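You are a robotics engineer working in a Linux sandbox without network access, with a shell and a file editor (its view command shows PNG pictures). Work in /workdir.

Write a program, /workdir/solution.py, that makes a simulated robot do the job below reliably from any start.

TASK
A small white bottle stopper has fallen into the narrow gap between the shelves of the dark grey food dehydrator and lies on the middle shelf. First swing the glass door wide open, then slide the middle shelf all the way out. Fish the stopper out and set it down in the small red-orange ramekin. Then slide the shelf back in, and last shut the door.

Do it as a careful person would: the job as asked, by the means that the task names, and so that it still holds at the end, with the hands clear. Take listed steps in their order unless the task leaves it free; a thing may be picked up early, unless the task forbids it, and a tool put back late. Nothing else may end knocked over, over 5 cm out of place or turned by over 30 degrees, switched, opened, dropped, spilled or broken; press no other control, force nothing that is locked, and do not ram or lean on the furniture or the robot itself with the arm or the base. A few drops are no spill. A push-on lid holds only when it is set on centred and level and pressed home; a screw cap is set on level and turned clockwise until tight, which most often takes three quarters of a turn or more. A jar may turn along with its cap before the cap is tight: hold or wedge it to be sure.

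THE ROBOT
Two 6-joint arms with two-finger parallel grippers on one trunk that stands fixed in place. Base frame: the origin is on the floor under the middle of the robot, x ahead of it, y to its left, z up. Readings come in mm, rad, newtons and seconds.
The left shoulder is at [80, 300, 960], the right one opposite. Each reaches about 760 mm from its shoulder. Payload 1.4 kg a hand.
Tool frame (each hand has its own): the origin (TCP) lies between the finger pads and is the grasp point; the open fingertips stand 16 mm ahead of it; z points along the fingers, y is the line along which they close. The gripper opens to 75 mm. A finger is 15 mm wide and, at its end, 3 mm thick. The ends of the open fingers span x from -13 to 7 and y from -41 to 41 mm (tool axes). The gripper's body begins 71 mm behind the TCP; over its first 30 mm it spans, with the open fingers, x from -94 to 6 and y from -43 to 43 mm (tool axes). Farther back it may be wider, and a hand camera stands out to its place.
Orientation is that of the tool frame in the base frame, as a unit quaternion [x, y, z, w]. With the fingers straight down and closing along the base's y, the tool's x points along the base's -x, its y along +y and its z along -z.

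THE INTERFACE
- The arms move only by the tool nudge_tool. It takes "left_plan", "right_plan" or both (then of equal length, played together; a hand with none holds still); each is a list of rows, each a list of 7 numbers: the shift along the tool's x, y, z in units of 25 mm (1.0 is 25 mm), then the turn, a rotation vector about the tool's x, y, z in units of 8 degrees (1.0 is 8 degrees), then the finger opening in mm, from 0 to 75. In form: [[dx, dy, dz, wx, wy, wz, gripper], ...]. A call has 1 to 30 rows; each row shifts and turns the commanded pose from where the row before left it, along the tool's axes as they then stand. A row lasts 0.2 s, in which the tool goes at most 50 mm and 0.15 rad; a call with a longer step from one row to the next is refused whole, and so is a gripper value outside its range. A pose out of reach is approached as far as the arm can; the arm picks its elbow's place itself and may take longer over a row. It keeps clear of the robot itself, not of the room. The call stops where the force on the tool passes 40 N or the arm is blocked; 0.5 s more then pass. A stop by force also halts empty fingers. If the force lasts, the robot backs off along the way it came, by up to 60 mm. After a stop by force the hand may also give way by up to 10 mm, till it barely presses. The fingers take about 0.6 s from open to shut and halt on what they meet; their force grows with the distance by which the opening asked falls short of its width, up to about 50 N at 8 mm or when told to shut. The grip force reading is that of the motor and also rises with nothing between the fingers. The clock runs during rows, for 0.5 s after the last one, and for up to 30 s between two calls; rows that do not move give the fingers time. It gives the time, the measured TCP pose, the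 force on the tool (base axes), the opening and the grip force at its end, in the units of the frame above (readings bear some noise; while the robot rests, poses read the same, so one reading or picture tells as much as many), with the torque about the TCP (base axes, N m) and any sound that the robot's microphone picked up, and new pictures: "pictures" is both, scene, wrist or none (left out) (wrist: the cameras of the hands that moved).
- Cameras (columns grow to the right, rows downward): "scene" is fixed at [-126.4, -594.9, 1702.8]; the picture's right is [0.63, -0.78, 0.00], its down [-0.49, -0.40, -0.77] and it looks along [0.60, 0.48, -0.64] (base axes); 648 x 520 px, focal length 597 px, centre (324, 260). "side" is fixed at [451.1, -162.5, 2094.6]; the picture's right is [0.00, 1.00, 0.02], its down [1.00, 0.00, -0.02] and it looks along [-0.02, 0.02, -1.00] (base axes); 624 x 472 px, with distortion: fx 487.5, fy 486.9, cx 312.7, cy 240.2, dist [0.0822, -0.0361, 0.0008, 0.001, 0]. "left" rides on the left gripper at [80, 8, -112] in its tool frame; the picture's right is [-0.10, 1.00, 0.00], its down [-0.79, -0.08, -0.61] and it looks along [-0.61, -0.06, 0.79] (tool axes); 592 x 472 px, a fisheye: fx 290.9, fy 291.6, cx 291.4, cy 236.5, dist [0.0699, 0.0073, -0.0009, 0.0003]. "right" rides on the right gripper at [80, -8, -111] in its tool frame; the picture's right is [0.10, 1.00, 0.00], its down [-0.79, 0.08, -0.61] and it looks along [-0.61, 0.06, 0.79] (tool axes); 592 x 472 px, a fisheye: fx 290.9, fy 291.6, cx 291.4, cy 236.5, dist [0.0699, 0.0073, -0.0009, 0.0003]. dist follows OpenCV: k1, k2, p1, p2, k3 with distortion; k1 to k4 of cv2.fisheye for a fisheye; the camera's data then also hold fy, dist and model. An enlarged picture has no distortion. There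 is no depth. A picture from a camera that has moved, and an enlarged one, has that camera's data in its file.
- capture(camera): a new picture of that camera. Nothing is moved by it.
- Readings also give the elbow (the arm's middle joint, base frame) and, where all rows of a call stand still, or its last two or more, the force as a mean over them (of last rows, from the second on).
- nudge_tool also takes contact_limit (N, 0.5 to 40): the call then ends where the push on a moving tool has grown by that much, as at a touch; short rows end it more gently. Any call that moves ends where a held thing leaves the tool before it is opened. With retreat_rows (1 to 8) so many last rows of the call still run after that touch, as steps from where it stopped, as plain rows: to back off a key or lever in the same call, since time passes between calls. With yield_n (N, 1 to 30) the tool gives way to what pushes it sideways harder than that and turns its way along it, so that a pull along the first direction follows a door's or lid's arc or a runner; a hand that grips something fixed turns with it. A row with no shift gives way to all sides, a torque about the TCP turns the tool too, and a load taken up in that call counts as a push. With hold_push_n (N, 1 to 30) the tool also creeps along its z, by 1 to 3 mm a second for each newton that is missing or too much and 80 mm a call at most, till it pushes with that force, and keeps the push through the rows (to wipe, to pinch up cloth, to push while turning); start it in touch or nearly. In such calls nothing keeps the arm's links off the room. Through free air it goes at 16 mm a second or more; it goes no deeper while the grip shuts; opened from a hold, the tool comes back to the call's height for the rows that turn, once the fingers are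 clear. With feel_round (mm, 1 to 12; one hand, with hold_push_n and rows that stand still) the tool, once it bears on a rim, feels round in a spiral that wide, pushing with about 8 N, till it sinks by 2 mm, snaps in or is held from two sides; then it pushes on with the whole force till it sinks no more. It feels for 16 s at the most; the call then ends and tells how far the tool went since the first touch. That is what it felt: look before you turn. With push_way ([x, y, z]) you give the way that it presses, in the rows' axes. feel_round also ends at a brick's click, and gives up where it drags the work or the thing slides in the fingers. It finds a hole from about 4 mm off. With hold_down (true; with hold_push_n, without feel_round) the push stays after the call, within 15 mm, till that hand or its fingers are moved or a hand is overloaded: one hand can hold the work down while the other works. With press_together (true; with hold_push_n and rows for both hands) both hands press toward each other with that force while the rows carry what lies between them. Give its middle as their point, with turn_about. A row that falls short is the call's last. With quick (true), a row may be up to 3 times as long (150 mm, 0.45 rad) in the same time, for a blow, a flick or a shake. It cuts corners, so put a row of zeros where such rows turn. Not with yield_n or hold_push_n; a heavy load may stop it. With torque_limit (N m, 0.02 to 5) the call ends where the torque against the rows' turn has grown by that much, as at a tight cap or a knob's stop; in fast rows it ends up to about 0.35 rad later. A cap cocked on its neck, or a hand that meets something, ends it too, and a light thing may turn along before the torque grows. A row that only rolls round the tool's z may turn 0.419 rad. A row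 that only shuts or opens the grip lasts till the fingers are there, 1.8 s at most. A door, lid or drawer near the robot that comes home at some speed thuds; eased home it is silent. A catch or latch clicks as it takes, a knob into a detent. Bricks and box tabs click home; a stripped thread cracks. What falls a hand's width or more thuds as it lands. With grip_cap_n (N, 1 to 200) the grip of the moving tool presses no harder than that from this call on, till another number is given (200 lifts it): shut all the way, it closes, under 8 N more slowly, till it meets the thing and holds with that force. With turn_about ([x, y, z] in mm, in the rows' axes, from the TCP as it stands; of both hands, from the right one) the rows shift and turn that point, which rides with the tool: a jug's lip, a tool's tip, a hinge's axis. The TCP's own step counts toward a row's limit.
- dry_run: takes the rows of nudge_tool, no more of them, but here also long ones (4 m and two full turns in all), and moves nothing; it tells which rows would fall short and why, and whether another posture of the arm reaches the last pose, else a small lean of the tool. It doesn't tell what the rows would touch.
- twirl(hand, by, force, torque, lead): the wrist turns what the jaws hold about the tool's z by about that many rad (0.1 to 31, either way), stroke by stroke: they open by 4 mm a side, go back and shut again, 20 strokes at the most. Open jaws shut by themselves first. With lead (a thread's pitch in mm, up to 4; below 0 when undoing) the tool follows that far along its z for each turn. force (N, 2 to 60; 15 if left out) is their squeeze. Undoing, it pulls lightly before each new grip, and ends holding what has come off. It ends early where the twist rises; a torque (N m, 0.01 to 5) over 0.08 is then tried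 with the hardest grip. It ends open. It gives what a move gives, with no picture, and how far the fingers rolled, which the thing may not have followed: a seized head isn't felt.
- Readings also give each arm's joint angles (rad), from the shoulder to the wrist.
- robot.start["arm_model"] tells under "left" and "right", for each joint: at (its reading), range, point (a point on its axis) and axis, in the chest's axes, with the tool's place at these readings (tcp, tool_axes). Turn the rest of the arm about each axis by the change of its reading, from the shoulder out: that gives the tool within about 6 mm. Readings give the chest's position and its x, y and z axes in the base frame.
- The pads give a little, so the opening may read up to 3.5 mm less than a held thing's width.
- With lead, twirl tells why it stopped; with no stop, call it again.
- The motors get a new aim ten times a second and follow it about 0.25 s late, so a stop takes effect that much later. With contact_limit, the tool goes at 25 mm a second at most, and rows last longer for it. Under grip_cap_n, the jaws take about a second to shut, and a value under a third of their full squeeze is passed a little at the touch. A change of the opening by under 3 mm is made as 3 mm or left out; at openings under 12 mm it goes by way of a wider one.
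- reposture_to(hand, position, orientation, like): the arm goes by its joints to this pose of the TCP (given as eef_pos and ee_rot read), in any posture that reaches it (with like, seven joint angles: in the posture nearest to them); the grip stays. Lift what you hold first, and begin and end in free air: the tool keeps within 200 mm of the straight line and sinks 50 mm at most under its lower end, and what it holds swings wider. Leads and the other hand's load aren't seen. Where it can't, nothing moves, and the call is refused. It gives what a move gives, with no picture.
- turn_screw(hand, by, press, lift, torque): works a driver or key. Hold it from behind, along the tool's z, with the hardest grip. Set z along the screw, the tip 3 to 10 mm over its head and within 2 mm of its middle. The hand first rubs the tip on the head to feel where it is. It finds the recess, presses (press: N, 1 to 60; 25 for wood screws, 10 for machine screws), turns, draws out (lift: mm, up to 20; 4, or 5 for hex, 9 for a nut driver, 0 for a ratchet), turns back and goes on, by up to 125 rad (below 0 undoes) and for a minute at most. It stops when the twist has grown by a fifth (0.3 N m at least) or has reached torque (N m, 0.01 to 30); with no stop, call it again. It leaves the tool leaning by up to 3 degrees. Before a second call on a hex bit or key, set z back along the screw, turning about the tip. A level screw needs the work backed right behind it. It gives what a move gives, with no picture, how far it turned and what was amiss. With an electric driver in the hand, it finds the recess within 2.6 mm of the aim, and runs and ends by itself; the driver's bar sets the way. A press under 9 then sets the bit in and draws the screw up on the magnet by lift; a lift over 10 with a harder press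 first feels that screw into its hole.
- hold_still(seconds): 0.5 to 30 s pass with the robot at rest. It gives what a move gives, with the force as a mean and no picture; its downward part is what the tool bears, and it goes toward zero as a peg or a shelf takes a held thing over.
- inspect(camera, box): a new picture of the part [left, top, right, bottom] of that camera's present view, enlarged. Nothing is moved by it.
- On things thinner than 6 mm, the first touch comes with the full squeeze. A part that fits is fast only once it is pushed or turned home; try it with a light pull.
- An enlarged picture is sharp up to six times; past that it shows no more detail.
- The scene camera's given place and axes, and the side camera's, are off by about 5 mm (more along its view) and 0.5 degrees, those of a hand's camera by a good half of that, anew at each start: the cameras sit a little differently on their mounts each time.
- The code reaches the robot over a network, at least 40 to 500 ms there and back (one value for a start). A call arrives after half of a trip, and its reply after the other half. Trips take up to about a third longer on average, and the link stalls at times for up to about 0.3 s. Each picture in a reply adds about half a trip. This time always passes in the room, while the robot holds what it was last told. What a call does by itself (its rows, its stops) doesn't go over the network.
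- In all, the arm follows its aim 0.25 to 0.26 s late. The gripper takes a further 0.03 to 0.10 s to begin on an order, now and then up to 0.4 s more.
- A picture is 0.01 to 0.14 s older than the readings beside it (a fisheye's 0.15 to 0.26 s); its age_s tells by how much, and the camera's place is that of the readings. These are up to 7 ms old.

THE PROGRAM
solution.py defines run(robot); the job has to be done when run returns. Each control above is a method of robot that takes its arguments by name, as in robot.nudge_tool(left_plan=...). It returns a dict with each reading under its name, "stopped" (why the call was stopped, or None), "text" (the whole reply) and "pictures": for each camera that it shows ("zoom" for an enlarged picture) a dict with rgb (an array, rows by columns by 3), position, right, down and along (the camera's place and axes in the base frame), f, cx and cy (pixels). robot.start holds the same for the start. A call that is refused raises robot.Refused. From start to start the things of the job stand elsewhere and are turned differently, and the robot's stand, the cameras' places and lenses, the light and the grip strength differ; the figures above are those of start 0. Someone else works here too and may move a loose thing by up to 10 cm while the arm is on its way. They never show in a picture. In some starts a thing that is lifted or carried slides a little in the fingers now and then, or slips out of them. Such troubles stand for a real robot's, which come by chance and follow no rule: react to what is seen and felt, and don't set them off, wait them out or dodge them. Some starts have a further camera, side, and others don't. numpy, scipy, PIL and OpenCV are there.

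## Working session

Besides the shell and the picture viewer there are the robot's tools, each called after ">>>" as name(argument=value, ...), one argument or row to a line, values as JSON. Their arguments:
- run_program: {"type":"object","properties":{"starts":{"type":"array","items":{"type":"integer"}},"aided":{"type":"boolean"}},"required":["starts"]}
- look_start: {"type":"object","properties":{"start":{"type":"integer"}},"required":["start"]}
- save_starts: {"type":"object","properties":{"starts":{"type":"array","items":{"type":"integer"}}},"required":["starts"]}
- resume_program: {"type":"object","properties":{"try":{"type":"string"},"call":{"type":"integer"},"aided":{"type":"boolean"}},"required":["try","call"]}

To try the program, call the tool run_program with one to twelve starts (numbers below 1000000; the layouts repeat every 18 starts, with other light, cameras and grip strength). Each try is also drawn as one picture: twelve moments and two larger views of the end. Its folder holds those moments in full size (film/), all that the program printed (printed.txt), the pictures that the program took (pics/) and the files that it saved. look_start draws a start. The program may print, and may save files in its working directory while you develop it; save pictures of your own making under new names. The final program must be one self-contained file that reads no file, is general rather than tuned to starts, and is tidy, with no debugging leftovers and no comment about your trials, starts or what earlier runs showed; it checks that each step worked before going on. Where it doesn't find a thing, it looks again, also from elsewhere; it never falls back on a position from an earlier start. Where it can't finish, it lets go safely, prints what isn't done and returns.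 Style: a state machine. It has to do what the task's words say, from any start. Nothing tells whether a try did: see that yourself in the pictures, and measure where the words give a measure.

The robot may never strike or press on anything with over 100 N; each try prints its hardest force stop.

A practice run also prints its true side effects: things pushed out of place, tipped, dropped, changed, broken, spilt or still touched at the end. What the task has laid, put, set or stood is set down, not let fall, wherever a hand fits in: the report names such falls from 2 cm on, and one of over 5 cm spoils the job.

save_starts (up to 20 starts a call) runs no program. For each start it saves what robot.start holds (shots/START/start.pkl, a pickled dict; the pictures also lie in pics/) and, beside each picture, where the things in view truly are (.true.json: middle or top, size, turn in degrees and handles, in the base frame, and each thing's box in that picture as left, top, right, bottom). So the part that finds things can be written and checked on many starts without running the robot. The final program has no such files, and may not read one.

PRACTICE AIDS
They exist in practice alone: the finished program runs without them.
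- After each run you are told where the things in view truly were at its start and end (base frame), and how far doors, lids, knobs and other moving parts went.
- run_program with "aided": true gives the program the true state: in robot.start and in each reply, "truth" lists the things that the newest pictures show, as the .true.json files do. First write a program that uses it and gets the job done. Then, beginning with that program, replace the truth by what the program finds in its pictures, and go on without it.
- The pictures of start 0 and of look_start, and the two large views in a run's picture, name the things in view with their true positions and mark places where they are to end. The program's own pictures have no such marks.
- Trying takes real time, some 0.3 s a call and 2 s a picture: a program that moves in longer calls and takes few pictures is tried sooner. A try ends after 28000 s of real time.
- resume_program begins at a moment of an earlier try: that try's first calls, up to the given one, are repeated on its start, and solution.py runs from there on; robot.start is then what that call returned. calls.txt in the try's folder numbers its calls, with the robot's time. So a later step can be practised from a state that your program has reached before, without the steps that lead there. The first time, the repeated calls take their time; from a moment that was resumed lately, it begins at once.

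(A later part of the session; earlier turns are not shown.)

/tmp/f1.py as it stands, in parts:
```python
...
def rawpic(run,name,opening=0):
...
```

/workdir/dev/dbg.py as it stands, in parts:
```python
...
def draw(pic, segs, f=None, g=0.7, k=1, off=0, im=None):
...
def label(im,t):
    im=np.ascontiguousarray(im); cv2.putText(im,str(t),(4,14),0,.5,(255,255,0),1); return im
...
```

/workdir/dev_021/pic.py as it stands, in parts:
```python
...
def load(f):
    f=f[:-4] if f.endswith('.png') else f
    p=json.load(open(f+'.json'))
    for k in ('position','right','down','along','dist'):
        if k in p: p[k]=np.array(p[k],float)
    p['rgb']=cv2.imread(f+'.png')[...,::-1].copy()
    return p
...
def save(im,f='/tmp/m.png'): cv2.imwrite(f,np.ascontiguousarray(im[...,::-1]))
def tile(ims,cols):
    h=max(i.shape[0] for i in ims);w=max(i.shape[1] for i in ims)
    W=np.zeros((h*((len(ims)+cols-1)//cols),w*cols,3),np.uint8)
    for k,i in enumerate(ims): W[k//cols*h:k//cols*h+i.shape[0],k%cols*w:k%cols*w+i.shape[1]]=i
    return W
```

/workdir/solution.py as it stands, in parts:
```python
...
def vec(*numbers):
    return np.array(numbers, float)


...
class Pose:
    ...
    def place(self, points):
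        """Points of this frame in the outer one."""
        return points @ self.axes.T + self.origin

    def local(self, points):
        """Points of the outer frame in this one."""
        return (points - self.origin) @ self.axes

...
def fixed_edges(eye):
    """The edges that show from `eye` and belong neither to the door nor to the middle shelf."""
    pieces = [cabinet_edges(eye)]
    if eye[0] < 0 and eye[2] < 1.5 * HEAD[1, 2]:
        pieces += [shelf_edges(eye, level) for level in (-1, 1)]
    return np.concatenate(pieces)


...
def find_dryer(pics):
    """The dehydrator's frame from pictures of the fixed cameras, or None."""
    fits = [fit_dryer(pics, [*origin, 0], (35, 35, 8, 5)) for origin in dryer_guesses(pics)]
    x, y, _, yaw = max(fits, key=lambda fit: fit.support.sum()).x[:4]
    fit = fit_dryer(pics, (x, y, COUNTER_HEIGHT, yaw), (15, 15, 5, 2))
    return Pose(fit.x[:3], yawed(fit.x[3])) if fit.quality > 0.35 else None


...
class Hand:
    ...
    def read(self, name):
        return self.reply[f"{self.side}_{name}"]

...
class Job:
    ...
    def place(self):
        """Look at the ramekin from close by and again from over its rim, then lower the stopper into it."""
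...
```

View /workdir/runs/029_start705311/film.png

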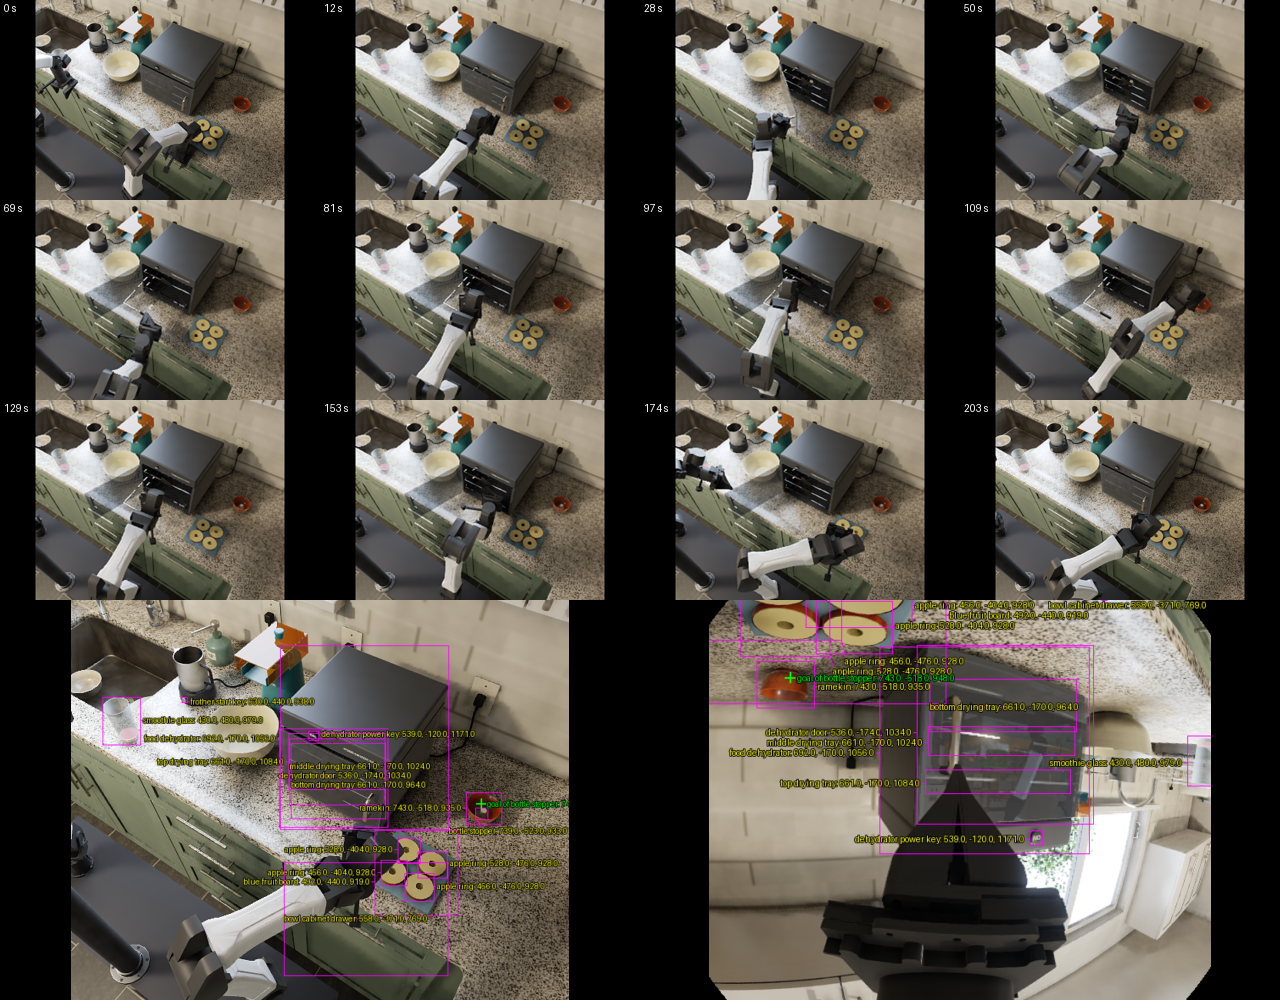

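>>> run_program(
  starts=[54005,126006,252007,324009,414010,558011,666014,774015,882016],
)

```text
start 54005: the program ran to its end; ended at 217 s after 130 calls; force stops 0; side effects: none; picture: runs/030_start54005/film.png
truly, at the start (base frame, mm): dehydrator door middle [636.0, -24.0, 1034.0], turned to 0.0 degrees (shut 0.0, open 110.0); middle drying tray middle [761.0, -20.0, 1024.0], slid to 0.0 (shut 0.0, open 180.0); bottle stopper middle [697.0, -20.0, 1038.0], turned 90.0 degrees; ramekin middle [823.0, -312.0, 935.0], turned 63.0 degrees; apple ring middle [556.0, -326.0, 928.0], turned -90.0 degrees; apple ring middle [556.0, -254.0, 928.0], turned -90.0 degrees; blue fruit board middle [592.0, -290.0, 919.0], turned -90.0 degrees; apple ring middle [628.0, -326.0, 928.0], turned -90.0 degrees; apple ring middle [628.0, -254.0, 928.0], turned -90.0 degrees; linen chest top drawer middle [657.0, 296.0, 768.0], slid to 0.0 (shut 0.0, open 400.0); bowl cabinet drawer middle [658.0, -221.0, 769.0], slid to 0.0 (shut 0.0, open 400.0); popcorn bowl middle [692.0, 310.0, 960.0], turned -90.0 degrees; smoothie glass middle [530.0, 630.0, 979.0], turned 90.0 degrees; linen chest second drawer middle [657.0, 296.0, 603.0], slid to -0.0 (shut 0.0, open 400.0); kernel measuring cup middle [792.0, 170.0, 942.0], turned -90.0 degrees; frother start key middle [730.0, 590.0, 938.0], slid to -0.0 (shut 0.0, open 3.0)
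truly, at the end (base frame, mm): dehydrator door middle [636.0, -24.0, 1034.0], turned to -0.0 degrees (shut 0.0, open 110.0); middle drying tray middle [761.0, -20.0, 1024.0], slid to 0.0 (shut 0.0, open 180.0); bottle stopper middle [827.0, -308.0, 933.0], turned 92.0 degrees; ramekin middle [823.0, -312.0, 935.0], turned 63.0 degrees; apple ring middle [556.0, -254.0, 928.0], turned -90.0 degrees; apple ring middle [556.0, -326.0, 928.0], turned -90.0 degrees; blue fruit board middle [592.0, -290.0, 919.0], turned -90.0 degrees; apple ring middle [628.0, -254.0, 928.0], turned -90.0 degrees; apple ring middle [628.0, -326.0, 928.0], turned -90.0 degrees; dehydrator power key middle [639.0, 30.0, 1171.0], slid to -0.0 (shut 0.0, open 3.0); top drying tray middle [761.0, -20.0, 1084.0], slid to 0.0 (shut 0.0, open 180.0); bottom drying tray middle [761.0, -20.0, 964.0], slid to 0.0 (shut 0.0, open 180.0); bowl cabinet drawer middle [658.0, -221.0, 769.0], slid to 0.0 (shut 0.0, open 400.0); food dehydrator middle [792.0, -20.0, 1056.0], turned -90.0 degrees; smoothie glass middle [530.0, 630.0, 979.0], turned 90.0 degrees
truly, parts that move: dehydrator door turns from 0 (shut) to 110 (open) degrees: 0 at the start, 0 to 110 on the way, -0 at the end; middle drying tray slides from 0 (shut) to 180 (open) mm: 0 at the start, 0 to 180 on the way, 0 at the end; linen chest top drawer slides from 0 (shut) to 400 (open) mm: 0 at the start, 0 to 0 on the way, 0 at the end; bowl cabinet drawer slides from 0 (shut) to 400 (open) mm: 0 at the start, 0 to 0 on the way, 0 at the end; linen chest second drawer slides from 0 (shut) to 400 (open) mm: -0 at the start, -0 to -0 on the way, -0 at the end; frother start key slides from 0 (shut) to 3 (open) mm: -0 at the start, -0 to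 -0 on the way, -0 at the end; dehydrator power key slides from 0 (shut) to 3 (open) mm: -0 at the start, -0 to -0 on the way, -0 at the end; top drying tray slides from 0 (shut) to 180 (open) mm: 0 at the start, 0 to 0 on the way, 0 at the end
The job is done.

start 126006: the program ran to its end; ended at 189 s after 126 calls; force stops 0; side effects: none; picture: runs/030_start126006/film.png
truly, at the start (base frame, mm): dehydrator door middle [586.0, -24.0, 1034.0], turned to 0.0 degrees (shut 0.0, open 110.0); middle drying tray middle [711.0, -20.0, 1024.0], slid to 0.0 (shut 0.0, open 180.0); bottle stopper middle [647.0, -20.0, 1038.0], turned 90.0 degrees; ramekin middle [762.0, -275.0, 935.0], turned -159.0 degrees; apple ring middle [506.0, -326.0, 928.0], turned -90.0 degrees; apple ring middle [506.0, -254.0, 928.0], turned -90.0 degrees; blue fruit board middle [542.0, -290.0, 919.0], turned -90.0 degrees; apple ring middle [578.0, -326.0, 928.0], turned -90.0 degrees; apple ring middle [578.0, -254.0, 928.0], turned -90.0 degrees; linen chest top drawer middle [607.0, 296.0, 768.0], slid to 0.0 (shut 0.0, open 400.0); bowl cabinet drawer middle [608.0, -221.0, 769.0], slid to 0.0 (shut 0.0, open 400.0); popcorn bowl middle [642.0, 310.0, 960.0], turned -90.0 degrees; smoothie glass middle [480.0, 630.0, 979.0], turned 90.0 degrees; linen chest second drawer middle [607.0, 296.0, 603.0], slid to -0.0 (shut 0.0, open 400.0); strawberry middle [-19.0, -594.0, 934.0], turned 46.0 degrees
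truly, at the end (base frame, mm): dehydrator door middle [586.0, -24.0, 1034.0], turned to -0.0 degrees (shut 0.0, open 110.0); middle drying tray middle [711.0, -20.0, 1024.0], slid to 0.0 (shut 0.0, open 180.0); bottle stopper middle [762.0, -271.0, 933.0], turned 56.0 degrees; ramekin middle [762.0, -275.0, 935.0], turned -159.0 degrees; apple ring middle [506.0, -254.0, 928.0], turned -90.0 degrees; apple ring middle [506.0, -326.0, 928.0], turned -90.0 degrees; blue fruit board middle [542.0, -290.0, 919.0], turned -90.0 degrees; apple ring middle [578.0, -254.0, 928.0], turned -90.0 degrees; apple ring middle [578.0, -326.0, 928.0], turned -90.0 degrees; dehydrator power key middle [589.0, 30.0, 1171.0], slid to -0.0 (shut 0.0, open 3.0); top drying tray middle [711.0, -20.0, 1084.0], slid to 0.0 (shut 0.0, open 180.0); smoothie glass middle [480.0, 630.0, 979.0], turned 90.0 degrees; bottom drying tray middle [711.0, -20.0, 964.0], slid to 0.0 (shut 0.0, open 180.0); bowl cabinet drawer middle [608.0, -221.0, 769.0], slid to 0.0 (shut 0.0, open 400.0); food dehydrator middle [742.0, -20.0, 1056.0], turned -90.0 degrees; popcorn bowl middle [642.0, 310.0, 960.0], turned -90.0 degrees
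truly, parts that move: dehydrator door turns from 0 (shut) to 110 (open) degrees: 0 at the start, 0 to 110 on the way, -0 at the end; middle drying tray slides from 0 (shut) to 180 (open) mm: 0 at the start, 0 to 180 on the way, 0 at the end; linen chest top drawer slides from 0 (shut) to 400 (open) mm: 0 at the start, 0 to 0 on the way, 0 at the end; bowl cabinet drawer slides from 0 (shut) to 400 (open) mm: 0 at the start, 0 to 0 on the way, 0 at the end; linen chest second drawer slides from 0 (shut) to 400 (open) mm: -0 at the start, -0 to -0 on the way, -0 at the end; dehydrator power key slides from 0 (shut) to 3 (open) mm: -0 at the start, -0 to -0 on the way, -0 at the end; top drying tray slides from 0 (shut) to 180 (open) mm: 0 at the start, 0 to 0 on the way, 0 at the end; bottom drying tray slides from 0 (shut) to 180 (open) mm: 0 at the start, 0 to 0 on the way, 0 at the end
The job is done.

start 252007: the program ran to its end; ended at 211 s after 129 calls; force stops 0; side effects: none; picture: runs/030_start252007/film.png
truly, at the start (base frame, mm): dehydrator door middle [586.0, -24.0, 1034.0], turned to 0.0 degrees (shut 0.0, open 110.0); middle drying tray middle [711.0, -20.0, 1024.0], slid to 0.0 (shut 0.0, open 180.0); bottle stopper middle [647.0, -20.0, 1038.0], turned 90.0 degrees; ramekin middle [718.0, -327.0, 935.0], turned -136.0 degrees; apple ring middle [506.0, -326.0, 928.0], turned -90.0 degrees; apple ring middle [506.0, -254.0, 928.0], turned -90.0 degrees; blue fruit board middle [542.0, -290.0, 919.0], turned -90.0 degrees; apple ring middle [578.0, -326.0, 928.0], turned -90.0 degrees; apple ring middle [578.0, -254.0, 928.0], turned -90.0 degrees; linen chest top drawer middle [607.0, 296.0, 768.0], slid to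 0.0 (shut 0.0, open 400.0); bowl cabinet drawer middle [608.0, -221.0, 769.0], slid to 0.0 (shut 0.0, open 400.0); popcorn bowl middle [642.0, 310.0, 960.0], turned -90.0 degrees; smoothie glass middle [480.0, 630.0, 979.0], turned 90.0 degrees; linen chest second drawer middle [607.0, 296.0, 603.0], slid to -0.0 (shut 0.0, open 400.0)
truly, at the end (base frame, mm): dehydrator door middle [586.0, -24.0, 1034.0], turned to -0.0 degrees (shut 0.0, open 110.0); middle drying tray middle [711.0, -20.0, 1024.0], slid to 0.1 (shut 0.0, open 180.0); bottle stopper middle [723.0, -331.0, 933.0], turned 59.0 degrees; ramekin middle [718.0, -327.0, 935.0], turned -137.0 degrees; apple ring middle [506.0, -254.0, 928.0], turned -90.0 degrees; apple ring middle [506.0, -326.0, 928.0], turned -90.0 degrees; blue fruit board middle [542.0, -290.0, 919.0], turned -90.0 degrees; apple ring middle [578.0, -254.0, 928.0], turned -90.0 degrees; apple ring middle [578.0, -326.0, 928.0], turned -90.0 degrees; dehydrator power key middle [589.0, 30.0, 1171.0], slid to -0.0 (shut 0.0, open 3.0); top drying tray middle [711.0, -20.0, 1084.0], slid to 0.0 (shut 0.0, open 180.0); bottom drying tray middle [711.0, -20.0, 964.0], slid to 0.0 (shut 0.0, open 180.0); bowl cabinet drawer middle [608.0, -221.0, 769.0], slid to 0.0 (shut 0.0, open 400.0); smoothie glass middle [480.0, 630.0, 979.0], turned 90.0 degrees; food dehydrator middle [742.0, -20.0, 1056.0], turned -90.0 degrees; popcorn bowl middle [642.0, 310.0, 960.0], turned -90.0 degrees
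truly, parts that move: dehydrator door turns from 0 (shut) to 110 (open) degrees: 0 at the start, 0 to 110 on the way, -0 at the end; middle drying tray slides from 0 (shut) to 180 (open) mm: 0 at the start, 0 to 180 on the way, 0.1 at the end; linen chest top drawer slides from 0 (shut) to 400 (open) mm: 0 at the start, 0 to 0 on the way, 0 at the end; bowl cabinet drawer slides from 0 (shut) to 400 (open) mm: 0 at the start, 0 to 0 on the way, 0 at the end; linen chest second drawer slides from 0 (shut) to 400 (open) mm: -0 at the start, -0 to -0 on the way, -0 at the end; dehydrator power key slides from 0 (shut) to 3 (open) mm: -0 at the start, -0 to -0 on the way, -0 at the end; top drying tray slides from 0 (shut) to 180 (open) mm: 0 at the start, 0 to 0 on the way, 0 at the end; bottom drying tray slides from 0 (shut) to 180 (open) mm: 0 at the start, 0 to 0 on the way, 0 at the end
The job is done.

start 324009: the program ran to its end; ended at 208 s after 139 calls; force stops 0; side effects: none; picture: runs/030_start324009/film.png
truly, at the start (base frame, mm): dehydrator door middle [586.0, -24.0, 1034.0], turned to 0.0 degrees (shut 0.0, open 110.0); middle drying tray middle [711.0, -20.0, 1024.0], slid to 0.0 (shut 0.0, open 180.0); bottle stopper middle [647.0, -20.0, 1038.0], turned 90.0 degrees; ramekin middle [793.0, -282.0, 935.0], turned 16.0 degrees; apple ring middle [506.0, -326.0, 928.0], turned -90.0 degrees; apple ring middle [506.0, -254.0, 928.0], turned -90.0 degrees; blue fruit board middle [542.0, -290.0, 919.0], turned -90.0 degrees; apple ring middle [578.0, -326.0, 928.0], turned -90.0 degrees; apple ring middle [578.0, -254.0, 928.0], turned -90.0 degrees; linen chest top drawer middle [607.0, 296.0, 768.0], slid to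 0.0 (shut 0.0, open 400.0); bowl cabinet drawer middle [608.0, -221.0, 769.0], slid to 0.0 (shut 0.0, open 400.0); popcorn bowl middle [642.0, 310.0, 960.0], turned -90.0 degrees; smoothie glass middle [480.0, 630.0, 979.0], turned 90.0 degrees; linen chest second drawer middle [607.0, 296.0, 603.0], slid to -0.0 (shut 0.0, open 400.0)
truly, at the end (base frame, mm): dehydrator door middle [586.0, -24.0, 1034.0], turned to -0.0 degrees (shut 0.0, open 110.0); middle drying tray middle [711.0, -20.0, 1024.0], slid to 0.0 (shut 0.0, open 180.0); bottle stopper middle [791.0, -278.0, 933.0], turned 82.0 degrees; ramekin middle [793.0, -282.0, 935.0], turned 16.0 degrees; apple ring middle [506.0, -254.0, 928.0], turned -90.0 degrees; apple ring middle [506.0, -326.0, 928.0], turned -90.0 degrees; blue fruit board middle [542.0, -290.0, 919.0], turned -90.0 degrees; apple ring middle [578.0, -254.0, 928.0], turned -90.0 degrees; apple ring middle [578.0, -326.0, 928.0], turned -90.0 degrees; dehydrator power key middle [589.0, 30.0, 1171.0], slid to -0.0 (shut 0.0, open 3.0); top drying tray middle [711.0, -20.0, 1084.0], slid to 0.0 (shut 0.0, open 180.0); bottom drying tray middle [711.0, -20.0, 964.0], slid to 0.0 (shut 0.0, open 180.0); bowl cabinet drawer middle [608.0, -221.0, 769.0], slid to 0.0 (shut 0.0, open 400.0); smoothie glass middle [480.0, 630.0, 979.0], turned 90.0 degrees; food dehydrator middle [742.0, -20.0, 1056.0], turned -90.0 degrees; popcorn bowl middle [642.0, 310.0, 960.0], turned -90.0 degrees
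truly, parts that move: dehydrator door turns from 0 (shut) to 110 (open) degrees: 0 at the start, 0 to 110 on the way, -0 at the end; middle drying tray slides from 0 (shut) to 180 (open) mm: 0 at the start, 0 to 180 on the way, 0 at the end; linen chest top drawer slides from 0 (shut) to 400 (open) mm: 0 at the start, 0 to 0 on the way, 0 at the end; bowl cabinet drawer slides from 0 (shut) to 400 (open) mm: 0 at the start, 0 to 0 on the way, 0 at the end; linen chest second drawer slides from 0 (shut) to 400 (open) mm: -0 at the start, -0 to -0 on the way, -0 at the end; dehydrator power key slides from 0 (shut) to 3 (open) mm: -0 at the start, -0 to -0 on the way, -0 at the end; top drying tray slides from 0 (shut) to 180 (open) mm: 0 at the start, 0 to 0 on the way, 0 at the end; bottom drying tray slides from 0 (shut) to 180 (open) mm: 0 at the start, 0 to 0 on the way, 0 at the end
The job is done.

start 414010: the program ran to its end; ended at 189 s after 127 calls; force stops 0; side effects: none; picture: runs/030_start414010/film.png
truly, at the start (base frame, mm): dehydrator door middle [586.0, -24.0, 1034.0], turned to 0.0 degrees (shut 0.0, open 110.0); middle drying tray middle [711.0, -20.0, 1024.0], slid to 0.0 (shut 0.0, open 180.0); bottle stopper middle [647.0, -20.0, 1038.0], turned 90.0 degrees; ramekin middle [791.0, -356.0, 935.0], turned 76.0 degrees; apple ring middle [506.0, -326.0, 928.0], turned -90.0 degrees; apple ring middle [506.0, -254.0, 928.0], turned -90.0 degrees; blue fruit board middle [542.0, -290.0, 919.0], turned -90.0 degrees; apple ring middle [578.0, -326.0, 928.0], turned -90.0 degrees; apple ring middle [578.0, -254.0, 928.0], turned -90.0 degrees; linen chest top drawer middle [607.0, 296.0, 768.0], slid to 0.0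 (shut 0.0, open 400.0); bowl cabinet drawer middle [608.0, -221.0, 769.0], slid to 0.0 (shut 0.0, open 400.0); popcorn bowl middle [642.0, 310.0, 960.0], turned -90.0 degrees; smoothie glass middle [480.0, 630.0, 979.0], turned 90.0 degrees; linen chest second drawer middle [607.0, 296.0, 603.0], slid to -0.0 (shut 0.0, open 400.0); strawberry middle [-19.0, -594.0, 934.0], turned 46.0 degrees
truly, at the end (base frame, mm): dehydrator door middle [586.0, -24.0, 1034.0], turned to -0.0 degrees (shut 0.0, open 110.0); middle drying tray middle [711.0, -20.0, 1024.0], slid to 0.0 (shut 0.0, open 180.0); bottle stopper middle [793.0, -359.0, 933.0], turned 66.0 degrees; ramekin middle [791.0, -356.0, 935.0], turned 76.0 degrees; apple ring middle [506.0, -254.0, 928.0], turned -90.0 degrees; apple ring middle [506.0, -326.0, 928.0], turned -90.0 degrees; blue fruit board middle [542.0, -290.0, 919.0], turned -90.0 degrees; apple ring middle [578.0, -254.0, 928.0], turned -90.0 degrees; apple ring middle [578.0, -326.0, 928.0], turned -90.0 degrees; dehydrator power key middle [589.0, 30.0, 1171.0], slid to -0.0 (shut 0.0, open 3.0); top drying tray middle [711.0, -20.0, 1084.0], slid to 0.0 (shut 0.0, open 180.0); smoothie glass middle [480.0, 630.0, 979.0], turned 90.0 degrees; bottom drying tray middle [711.0, -20.0, 964.0], slid to 0.0 (shut 0.0, open 180.0); bowl cabinet drawer middle [608.0, -221.0, 769.0], slid to 0.0 (shut 0.0, open 400.0); food dehydrator middle [742.0, -20.0, 1056.0], turned -90.0 degrees; popcorn bowl middle [642.0, 310.0, 960.0], turned -90.0 degrees
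truly, parts that move: dehydrator door turns from 0 (shut) to 110 (open) degrees: 0 at the start, 0 to 110 on the way, -0 at the end; middle drying tray slides from 0 (shut) to 180 (open) mm: 0 at the start, 0 to 180 on the way, 0 at the end; linen chest top drawer slides from 0 (shut) to 400 (open) mm: 0 at the start, 0 to 0 on the way, 0 at the end; bowl cabinet drawer slides from 0 (shut) to 400 (open) mm: 0 at the start, 0 to 0 on the way, 0 at the end; linen chest second drawer slides from 0 (shut) to 400 (open) mm: -0 at the start, -0 to -0 on the way, -0 at the end; dehydrator power key slides from 0 (shut) to 3 (open) mm: -0 at the start, -0 to -0 on the way, -0 at the end; top drying tray slides from 0 (shut) to 180 (open) mm: 0 at the start, 0 to 0 on the way, 0 at the end; bottom drying tray slides from 0 (shut) to 180 (open) mm: 0 at the start, 0 to 0 on the way, 0 at the end
The job is done.

start 558011: the program ran to its end; ended at 233 s after 149 calls; force stops 0; side effects: none; picture: runs/030_start558011/film.png
truly, at the start (base frame, mm): dehydrator door middle [586.0, -24.0, 1034.0], turned to 0.0 degrees (shut 0.0, open 110.0); middle drying tray middle [711.0, -20.0, 1024.0], slid to 0.0 (shut 0.0, open 180.0); bottle stopper middle [647.0, -20.0, 1038.0], turned 90.0 degrees; ramekin middle [785.0, -412.0, 935.0], turned 154.0 degrees; apple ring middle [506.0, -326.0, 928.0], turned -90.0 degrees; apple ring middle [506.0, -254.0, 928.0], turned -90.0 degrees; blue fruit board middle [542.0, -290.0, 919.0], turned -90.0 degrees; apple ring middle [578.0, -326.0, 928.0], turned -90.0 degrees; apple ring middle [578.0, -254.0, 928.0], turned -90.0 degrees; linen chest top drawer middle [607.0, 296.0, 768.0], slid to 0.0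 (shut 0.0, open 400.0); bowl cabinet drawer middle [608.0, -221.0, 769.0], slid to 0.0 (shut 0.0, open 400.0); popcorn bowl middle [642.0, 310.0, 960.0], turned -90.0 degrees; smoothie glass middle [480.0, 630.0, 979.0], turned 90.0 degrees; linen chest second drawer middle [607.0, 296.0, 603.0], slid to -0.0 (shut 0.0, open 400.0)
truly, at the end (base frame, mm): dehydrator door middle [586.0, -24.0, 1034.0], turned to -0.0 degrees (shut 0.0, open 110.0); middle drying tray middle [711.0, -20.0, 1024.0], slid to 0.0 (shut 0.0, open 180.0); bottle stopper middle [789.0, -413.0, 933.0], turned -135.0 degrees; ramekin middle [785.0, -412.0, 935.0], turned 154.0 degrees; apple ring middle [506.0, -254.0, 928.0], turned -90.0 degrees; apple ring middle [506.0, -326.0, 928.0], turned -90.0 degrees; blue fruit board middle [542.0, -290.0, 919.0], turned -90.0 degrees; apple ring middle [578.0, -254.0, 928.0], turned -90.0 degrees; apple ring middle [578.0, -326.0, 928.0], turned -90.0 degrees; dehydrator power key middle [589.0, 30.0, 1171.0], slid to -0.0 (shut 0.0, open 3.0); top drying tray middle [711.0, -20.0, 1084.0], slid to 0.0 (shut 0.0, open 180.0); bottom drying tray middle [711.0, -20.0, 964.0], slid to 0.0 (shut 0.0, open 180.0); bowl cabinet drawer middle [608.0, -221.0, 769.0], slid to 0.0 (shut 0.0, open 400.0); smoothie glass middle [480.0, 630.0, 979.0], turned 90.0 degrees; food dehydrator middle [742.0, -20.0, 1056.0], turned -90.0 degrees; popcorn bowl middle [642.0, 310.0, 960.0], turned -90.0 degrees
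truly, parts that move: dehydrator door turns from 0 (shut) to 110 (open) degrees: 0 at the start, 0 to 109.5 on the way, -0 at the end; middle drying tray slides from 0 (shut) to 180 (open) mm: 0 at the start, 0 to 180 on the way, 0 at the end; linen chest top drawer slides from 0 (shut) to 400 (open) mm: 0 at the start, 0 to 0 on the way, 0 at the end; bowl cabinet drawer slides from 0 (shut) to 400 (open) mm: 0 at the start, 0 to 0 on the way, 0 at the end; linen chest second drawer slides from 0 (shut) to 400 (open) mm: -0 at the start, -0 to -0 on the way, -0 at the end; dehydrator power key slides from 0 (shut) to 3 (open) mm: -0 at the start, -0 to -0 on the way, -0 at the end; stand mixer beater turns from 0 (shut) to 180 (open) degrees: 0 at the start, 0 to 0 on the way, 0 at the end; top drying tray slides from 0 (shut) to 180 (open) mm: 0 at the start, 0 to 0 on the way, 0 at the end
Setback in trying to pull the door ajar: the right hand's camera doesn't make out the dehydrator
The job is done.

start 666014: the program ran to its end; ended at 202 s after 128 calls; force stops 0; side effects: none; picture: runs/030_start666014/film.png
truly, at the start (base frame, mm): dehydrator door middle [586.0, -24.0, 1034.0], turned to 0.0 degrees (shut 0.0, open 110.0); middle drying tray middle [711.0, -20.0, 1024.0], slid to 0.0 (shut 0.0, open 180.0); bottle stopper middle [647.0, -20.0, 1038.0], turned 90.0 degrees; ramekin middle [725.0, -314.0, 935.0], turned -41.0 degrees; apple ring middle [506.0, -326.0, 928.0], turned -90.0 degrees; apple ring middle [506.0, -254.0, 928.0], turned -90.0 degrees; blue fruit board middle [542.0, -290.0, 919.0], turned -90.0 degrees; apple ring middle [578.0, -326.0, 928.0], turned -90.0 degrees; apple ring middle [578.0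, -254.0, 928.0], turned -90.0 degrees; linen chest top drawer middle [607.0, 296.0, 768.0], slid to 0.0 (shut 0.0, open 400.0); bowl cabinet drawer middle [608.0, -221.0, 769.0], slid to 0.0 (shut 0.0, open 400.0); popcorn bowl middle [642.0, 310.0, 960.0], turned -90.0 degrees; smoothie glass middle [480.0, 630.0, 979.0], turned 90.0 degrees; linen chest second drawer middle [607.0, 296.0, 603.0], slid to -0.0 (shut 0.0, open 400.0); strawberry middle [-19.0, -594.0, 934.0], turned 46.0 degrees
truly, at the end (base frame, mm): dehydrator door middle [586.0, -24.0, 1034.0], turned to 0.0 degrees (shut 0.0, open 110.0); middle drying tray middle [711.0, -20.0, 1024.0], slid to 0.0 (shut 0.0, open 180.0); bottle stopper middle [725.0, -316.0, 933.0], turned 47.0 degrees; ramekin middle [725.0, -314.0, 935.0], turned -41.0 degrees; apple ring middle [506.0, -254.0, 928.0], turned -90.0 degrees; apple ring middle [506.0, -326.0, 928.0], turned -90.0 degrees; blue fruit board middle [542.0, -290.0, 919.0], turned -90.0 degrees; apple ring middle [578.0, -254.0, 928.0], turned -90.0 degrees; apple ring middle [578.0, -326.0, 928.0], turned -90.0 degrees; dehydrator power key middle [589.0, 30.0, 1171.0], slid to -0.0 (shut 0.0, open 3.0); top drying tray middle [711.0, -20.0, 1084.0], slid to 0.0 (shut 0.0, open 180.0); smoothie glass middle [480.0, 630.0, 979.0], turned 90.0 degrees; bottom drying tray middle [711.0, -20.0, 964.0], slid to 0.0 (shut 0.0, open 180.0); bowl cabinet drawer middle [608.0, -221.0, 769.0], slid to 0.0 (shut 0.0, open 400.0); food dehydrator middle [742.0, -20.0, 1056.0], turned -90.0 degrees; popcorn bowl middle [642.0, 310.0, 960.0], turned -90.0 degrees
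truly, parts that move: dehydrator door turns from 0 (shut) to 110 (open) degrees: 0 at the start, 0 to 110 on the way, 0 at the end; middle drying tray slides from 0 (shut) to 180 (open) mm: 0 at the start, 0 to 180 on the way, 0 at the end; linen chest top drawer slides from 0 (shut) to 400 (open) mm: 0 at the start, 0 to 0 on the way, 0 at the end; bowl cabinet drawer slides from 0 (shut) to 400 (open) mm: 0 at the start, 0 to 0 on the way, 0 at the end; linen chest second drawer slides from 0 (shut) to 400 (open) mm: -0 at the start, -0 to -0 on the way, -0 at the end; dehydrator power key slides from 0 (shut) to 3 (open) mm: -0 at the start, -0 to -0 on the way, -0 at the end; top drying tray slides from 0 (shut) to 180 (open) mm: 0 at the start, 0 to 0 on the way, 0 at the end; bottom drying tray slides from 0 (shut) to 180 (open) mm: 0 at the start, 0 to 0 on the way, 0 at the end
The job is done.

start 774015: the program ran to its end; ended at 203 s after 122 calls; force stops 0; side effects: none; picture: runs/030_start774015/film.png
truly, at the start (base frame, mm): dehydrator door middle [586.0, -24.0, 1034.0], turned to 0.0 degrees (shut 0.0, open 110.0); middle drying tray middle [711.0, -20.0, 1024.0], slid to 0.0 (shut 0.0, open 180.0); bottle stopper middle [647.0, -20.0, 1038.0], turned 90.0 degrees; ramekin middle [739.0, -407.0, 935.0], turned -105.0 degrees; apple ring middle [506.0, -326.0, 928.0], turned -90.0 degrees; apple ring middle [506.0, -254.0, 928.0], turned -90.0 degrees; blue fruit board middle [542.0, -290.0, 919.0], turned -90.0 degrees; apple ring middle [578.0, -326.0, 928.0], turned -90.0 degrees; apple ring middle [578.0, -254.0, 928.0], turned -90.0 degrees; linen chest top drawer middle [607.0, 296.0, 768.0], slid to 0.0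 (shut 0.0, open 400.0); bowl cabinet drawer middle [608.0, -221.0, 769.0], slid to 0.0 (shut 0.0, open 400.0); popcorn bowl middle [642.0, 310.0, 960.0], turned -90.0 degrees; smoothie glass middle [480.0, 630.0, 979.0], turned 90.0 degrees; linen chest second drawer middle [607.0, 296.0, 603.0], slid to -0.0 (shut 0.0, open 400.0); strawberry middle [-19.0, -594.0, 934.0], turned 46.0 degrees
truly, at the end (base frame, mm): dehydrator door middle [586.0, -24.0, 1034.0], turned to 0.0 degrees (shut 0.0, open 110.0); middle drying tray middle [711.0, -20.0, 1024.0], slid to 0.0 (shut 0.0, open 180.0); bottle stopper middle [745.0, -402.0, 933.0], turned 44.0 degrees; ramekin middle [738.0, -407.0, 935.0], turned -107.0 degrees; apple ring middle [506.0, -254.0, 928.0], turned -90.0 degrees; apple ring middle [506.0, -326.0, 928.0], turned -90.0 degrees; blue fruit board middle [542.0, -290.0, 919.0], turned -90.0 degrees; apple ring middle [578.0, -254.0, 928.0], turned -90.0 degrees; apple ring middle [578.0, -326.0, 928.0], turned -90.0 degrees; dehydrator power key middle [589.0, 30.0, 1171.0], slid to -0.0 (shut 0.0, open 3.0); top drying tray middle [711.0, -20.0, 1084.0], slid to 0.0 (shut 0.0, open 180.0); bottom drying tray middle [711.0, -20.0, 964.0], slid to 0.0 (shut 0.0, open 180.0); bowl cabinet drawer middle [608.0, -221.0, 769.0], slid to 0.0 (shut 0.0, open 400.0); smoothie glass middle [480.0, 630.0, 979.0], turned 90.0 degrees; food dehydrator middle [742.0, -20.0, 1056.0], turned -90.0 degrees; popcorn bowl middle [642.0, 310.0, 960.0], turned -90.0 degrees
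truly, parts that move: dehydrator door turns from 0 (shut) to 110 (open) degrees: 0 at the start, 0 to 110 on the way, 0 at the end; middle drying tray slides from 0 (shut) to 180 (open) mm: 0 at the start, 0 to 180 on the way, 0 at the end; linen chest top drawer slides from 0 (shut) to 400 (open) mm: 0 at the start, 0 to 0 on the way, 0 at the end; bowl cabinet drawer slides from 0 (shut) to 400 (open) mm: 0 at the start, 0 to 0 on the way, 0 at the end; linen chest second drawer slides from 0 (shut) to 400 (open) mm: -0 at the start, -0 to -0 on the way, -0 at the end; dehydrator power key slides from 0 (shut) to 3 (open) mm: -0 at the start, -0 to -0 on the way, -0 at the end; stand mixer beater turns from 0 (shut) to 180 (open) degrees: 0 at the start, 0 to 0 on the way, 0 at the end; top drying tray slides from 0 (shut) to 180 (open) mm: 0 at the start, 0 to 0 on the way, 0 at the end
The job is done.

start 882016: the program ran to its end; ended at 195 s after 125 calls; force stops 0; side effects: none; picture: runs/030_start882016/film.png
truly, at the start (base frame, mm): dehydrator door middle [686.0, -24.0, 1034.0], turned to 0.0 degrees (shut 0.0, open 110.0); middle drying tray middle [811.0, -20.0, 1024.0], slid to 0.0 (shut 0.0, open 180.0); bottle stopper middle [747.0, -20.0, 1038.0], turned 90.0 degrees; ramekin middle [816.0, -400.0, 935.0], turned 179.0 degrees; apple ring middle [606.0, -326.0, 928.0], turned -90.0 degrees; apple ring middle [606.0, -254.0, 928.0], turned -90.0 degrees; blue fruit board middle [642.0, -290.0, 919.0], turned -90.0 degrees; apple ring middle [678.0, -326.0, 928.0], turned -90.0 degrees; apple ring middle [678.0, -254.0, 928.0], turned -90.0 degrees; linen chest top drawer middle [707.0, 296.0, 768.0], slid to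 0.0 (shut 0.0, open 400.0); bowl cabinet drawer middle [708.0, -221.0, 769.0], slid to 0.0 (shut 0.0, open 400.0); popcorn bowl middle [742.0, 310.0, 960.0], turned -90.0 degrees; smoothie glass middle [580.0, 630.0, 979.0], turned 90.0 degrees; linen chest second drawer middle [707.0, 296.0, 603.0], slid to -0.0 (shut 0.0, open 400.0); strawberry middle [81.0, -594.0, 934.0], turned 46.0 degrees; berry bowl middle [70.0, -600.0, 932.0], turned -180.0 degrees
truly, at the end (base frame, mm): dehydrator door middle [686.0, -24.0, 1034.0], turned to -0.0 degrees (shut 0.0, open 110.0); middle drying tray middle [810.0, -20.0, 1024.0], slid to 0.8 (shut 0.0, open 180.0); bottle stopper middle [823.0, -392.0, 933.0], turned -60.0 degrees; ramekin middle [816.0, -400.0, 935.0], turned 179.0 degrees; apple ring middle [606.0, -254.0, 928.0], turned -90.0 degrees; apple ring middle [606.0, -326.0, 928.0], turned -90.0 degrees; blue fruit board middle [642.0, -290.0, 919.0], turned -90.0 degrees; apple ring middle [678.0, -254.0, 928.0], turned -90.0 degrees; apple ring middle [678.0, -326.0, 928.0], turned -90.0 degrees; dehydrator power key middle [689.0, 30.0, 1171.0], slid to -0.0 (shut 0.0, open 3.0); top drying tray middle [811.0, -20.0, 1084.0], slid to 0.0 (shut 0.0, open 180.0); bottom drying tray middle [811.0, -20.0, 964.0], slid to 0.0 (shut 0.0, open 180.0); bowl cabinet drawer middle [708.0, -221.0, 769.0], slid to 0.0 (shut 0.0, open 400.0); food dehydrator middle [842.0, -20.0, 1056.0], turned -90.0 degrees; smoothie glass middle [580.0, 630.0, 979.0], turned 90.0 degrees
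truly, parts that move: dehydrator door turns from 0 (shut) to 110 (open) degrees: 0 at the start, 0 to 110 on the way, -0 at the end; middle drying tray slides from 0 (shut) to 180 (open) mm: 0 at the start, 0 to 180 on the way, 0.8 at the end; linen chest top drawer slides from 0 (shut) to 400 (open) mm: 0 at the start, 0 to 0 on the way, 0 at the end; bowl cabinet drawer slides from 0 (shut) to 400 (open) mm: 0 at the start, 0 to 0 on the way, 0 at the end; linen chest second drawer slides from 0 (shut) to 400 (open) mm: -0 at the start, -0 to -0 on the way, -0 at the end; dehydrator power key slides from 0 (shut) to 3 (open) mm: -0 at the start, -0 to -0 on the way, -0 at the end; top drying tray slides from 0 (shut) to 180 (open) mm: 0 at the start, 0 to 0 on the way, 0 at the end; bottom drying tray slides from 0 (shut) to 180 (open) mm: 0 at the start, 0 to 0 on the way, 0 at the end
The job is done.
```

```bash
cd /workdir; md5sum solution.py dev/final_029.py; R=runs/030_start558011; ls $R/pics | grep png | head -14 | tr '\n' ' '; echo; head -26 $R/calls.txt | tr '\n' ';'; cat > /tmp/f7.py <<'EOF'
src=open('/tmp/f1.py').read().split("if __name__")[0]; exec(src)
import os
R='030_start558011'
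names=sorted(f[:-4] for f in os.listdir(f'/workdir/runs/{R}/pics') if f.endswith('.png'))[:14]
def fixed(n):
    j=json.load(open(f'/workdir/runs/{R}/pics/{n}.json'))
    pic={k:(np.array(v) if isinstance(v,list) else v) for k,v in j.items()}
    pic['rgb']=np.array(Image.open(f'/workdir/runs/{R}/pics/{n}.png').convert('RGB')); return pic
true=Pose(vec(586,123.5,914),np.eye(3)); ims=[]
for i,n in enumerate(names):
    if 'scene' in n:
        pics=[fixed(n)]+[fixed(m) for m in names[i+1:i+2] if 'side' in m]
        d=find_dryer(pics); print('\n',n,len(pics),None if d is None else (d.origin-true.origin,np.degrees(np.arctan2(d.axes[1,0],d.axes[0,0])).round(1)))
        im=pics[0]['rgb'].copy()
        if d is not None: im=draw(pics[0],d.place(fixed_edges(d.local(pics[0]['position']))))
        ims.append(label(cv2.resize(im,(592,472)),n))
    if 'right' in n:
        p=rawpic(R,n,44); print(n,'tcp',true.local(p['tool'].origin))
        if p['tool'].axes[2,2]>-.7: ims.append(label(((p['rgb']/255.)**.7*255).astype(np.uint8)[::-1,::-1],n))
save(tile(ims[:6],3))
EOF
python3 /tmp/f7.py
```

```text
2681c682e68c08a6cfdb30543e6063e7  solution.py
2681c682e68c08a6cfdb30543e6063e7  dev/final_029.py
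000_left.png 000_right.png 000_scene.png 000_side.png 001_scene.png 002_side.png 003_left.png 004_right.png 012_right.png 016_scene.png 017_side.png 018_left.png 019_right.png 027_right.png 
1 0.1 s capture;2 0.5 s capture;3 0.8 s capture;4 1.2 s capture;5 3.3 s nudge_tool;6 5.3 s nudge_tool;7 8.0 s nudge_tool;8 12.9 s nudge_tool;9 14.4 s hold_still;10 14.6 s capture;11 17.9 s nudge_tool;12 20.2 s nudge_tool;13 20.4 s capture;14 20.8 s capture;15 21.1 s capture;16 21.6 s capture;17 24.5 s nudge_tool;18 25.4 s nudge_tool;19 28.4 s nudge_tool;20 33.3 s nudge_tool;21 34.8 s hold_still;22 35.0 s capture;23 36.4 s nudge_tool;24 37.9 s hold_still;25 38.1 s capture;26 40.1 s nudge_tool;000_right tcp [-278.5 -425.5  -30.9]

 000_scene 2 (array([18.9,  9.6, -3. ]), np.float64(0.0))

 001_scene 2 (array([18.8,  9. , -3.2]), np.float64(0.1))
004_right tcp [-278.5 -425.7  -30.9]
012_right tcp [-127.7 -249.   124.4]

 016_scene 2 (array([18.5,  9.1, -2.6]), np.float64(0.1))
019_right tcp [-279.5 -427.1  116.8]
027_right tcp [-129.8 -247.8  124.9]
```

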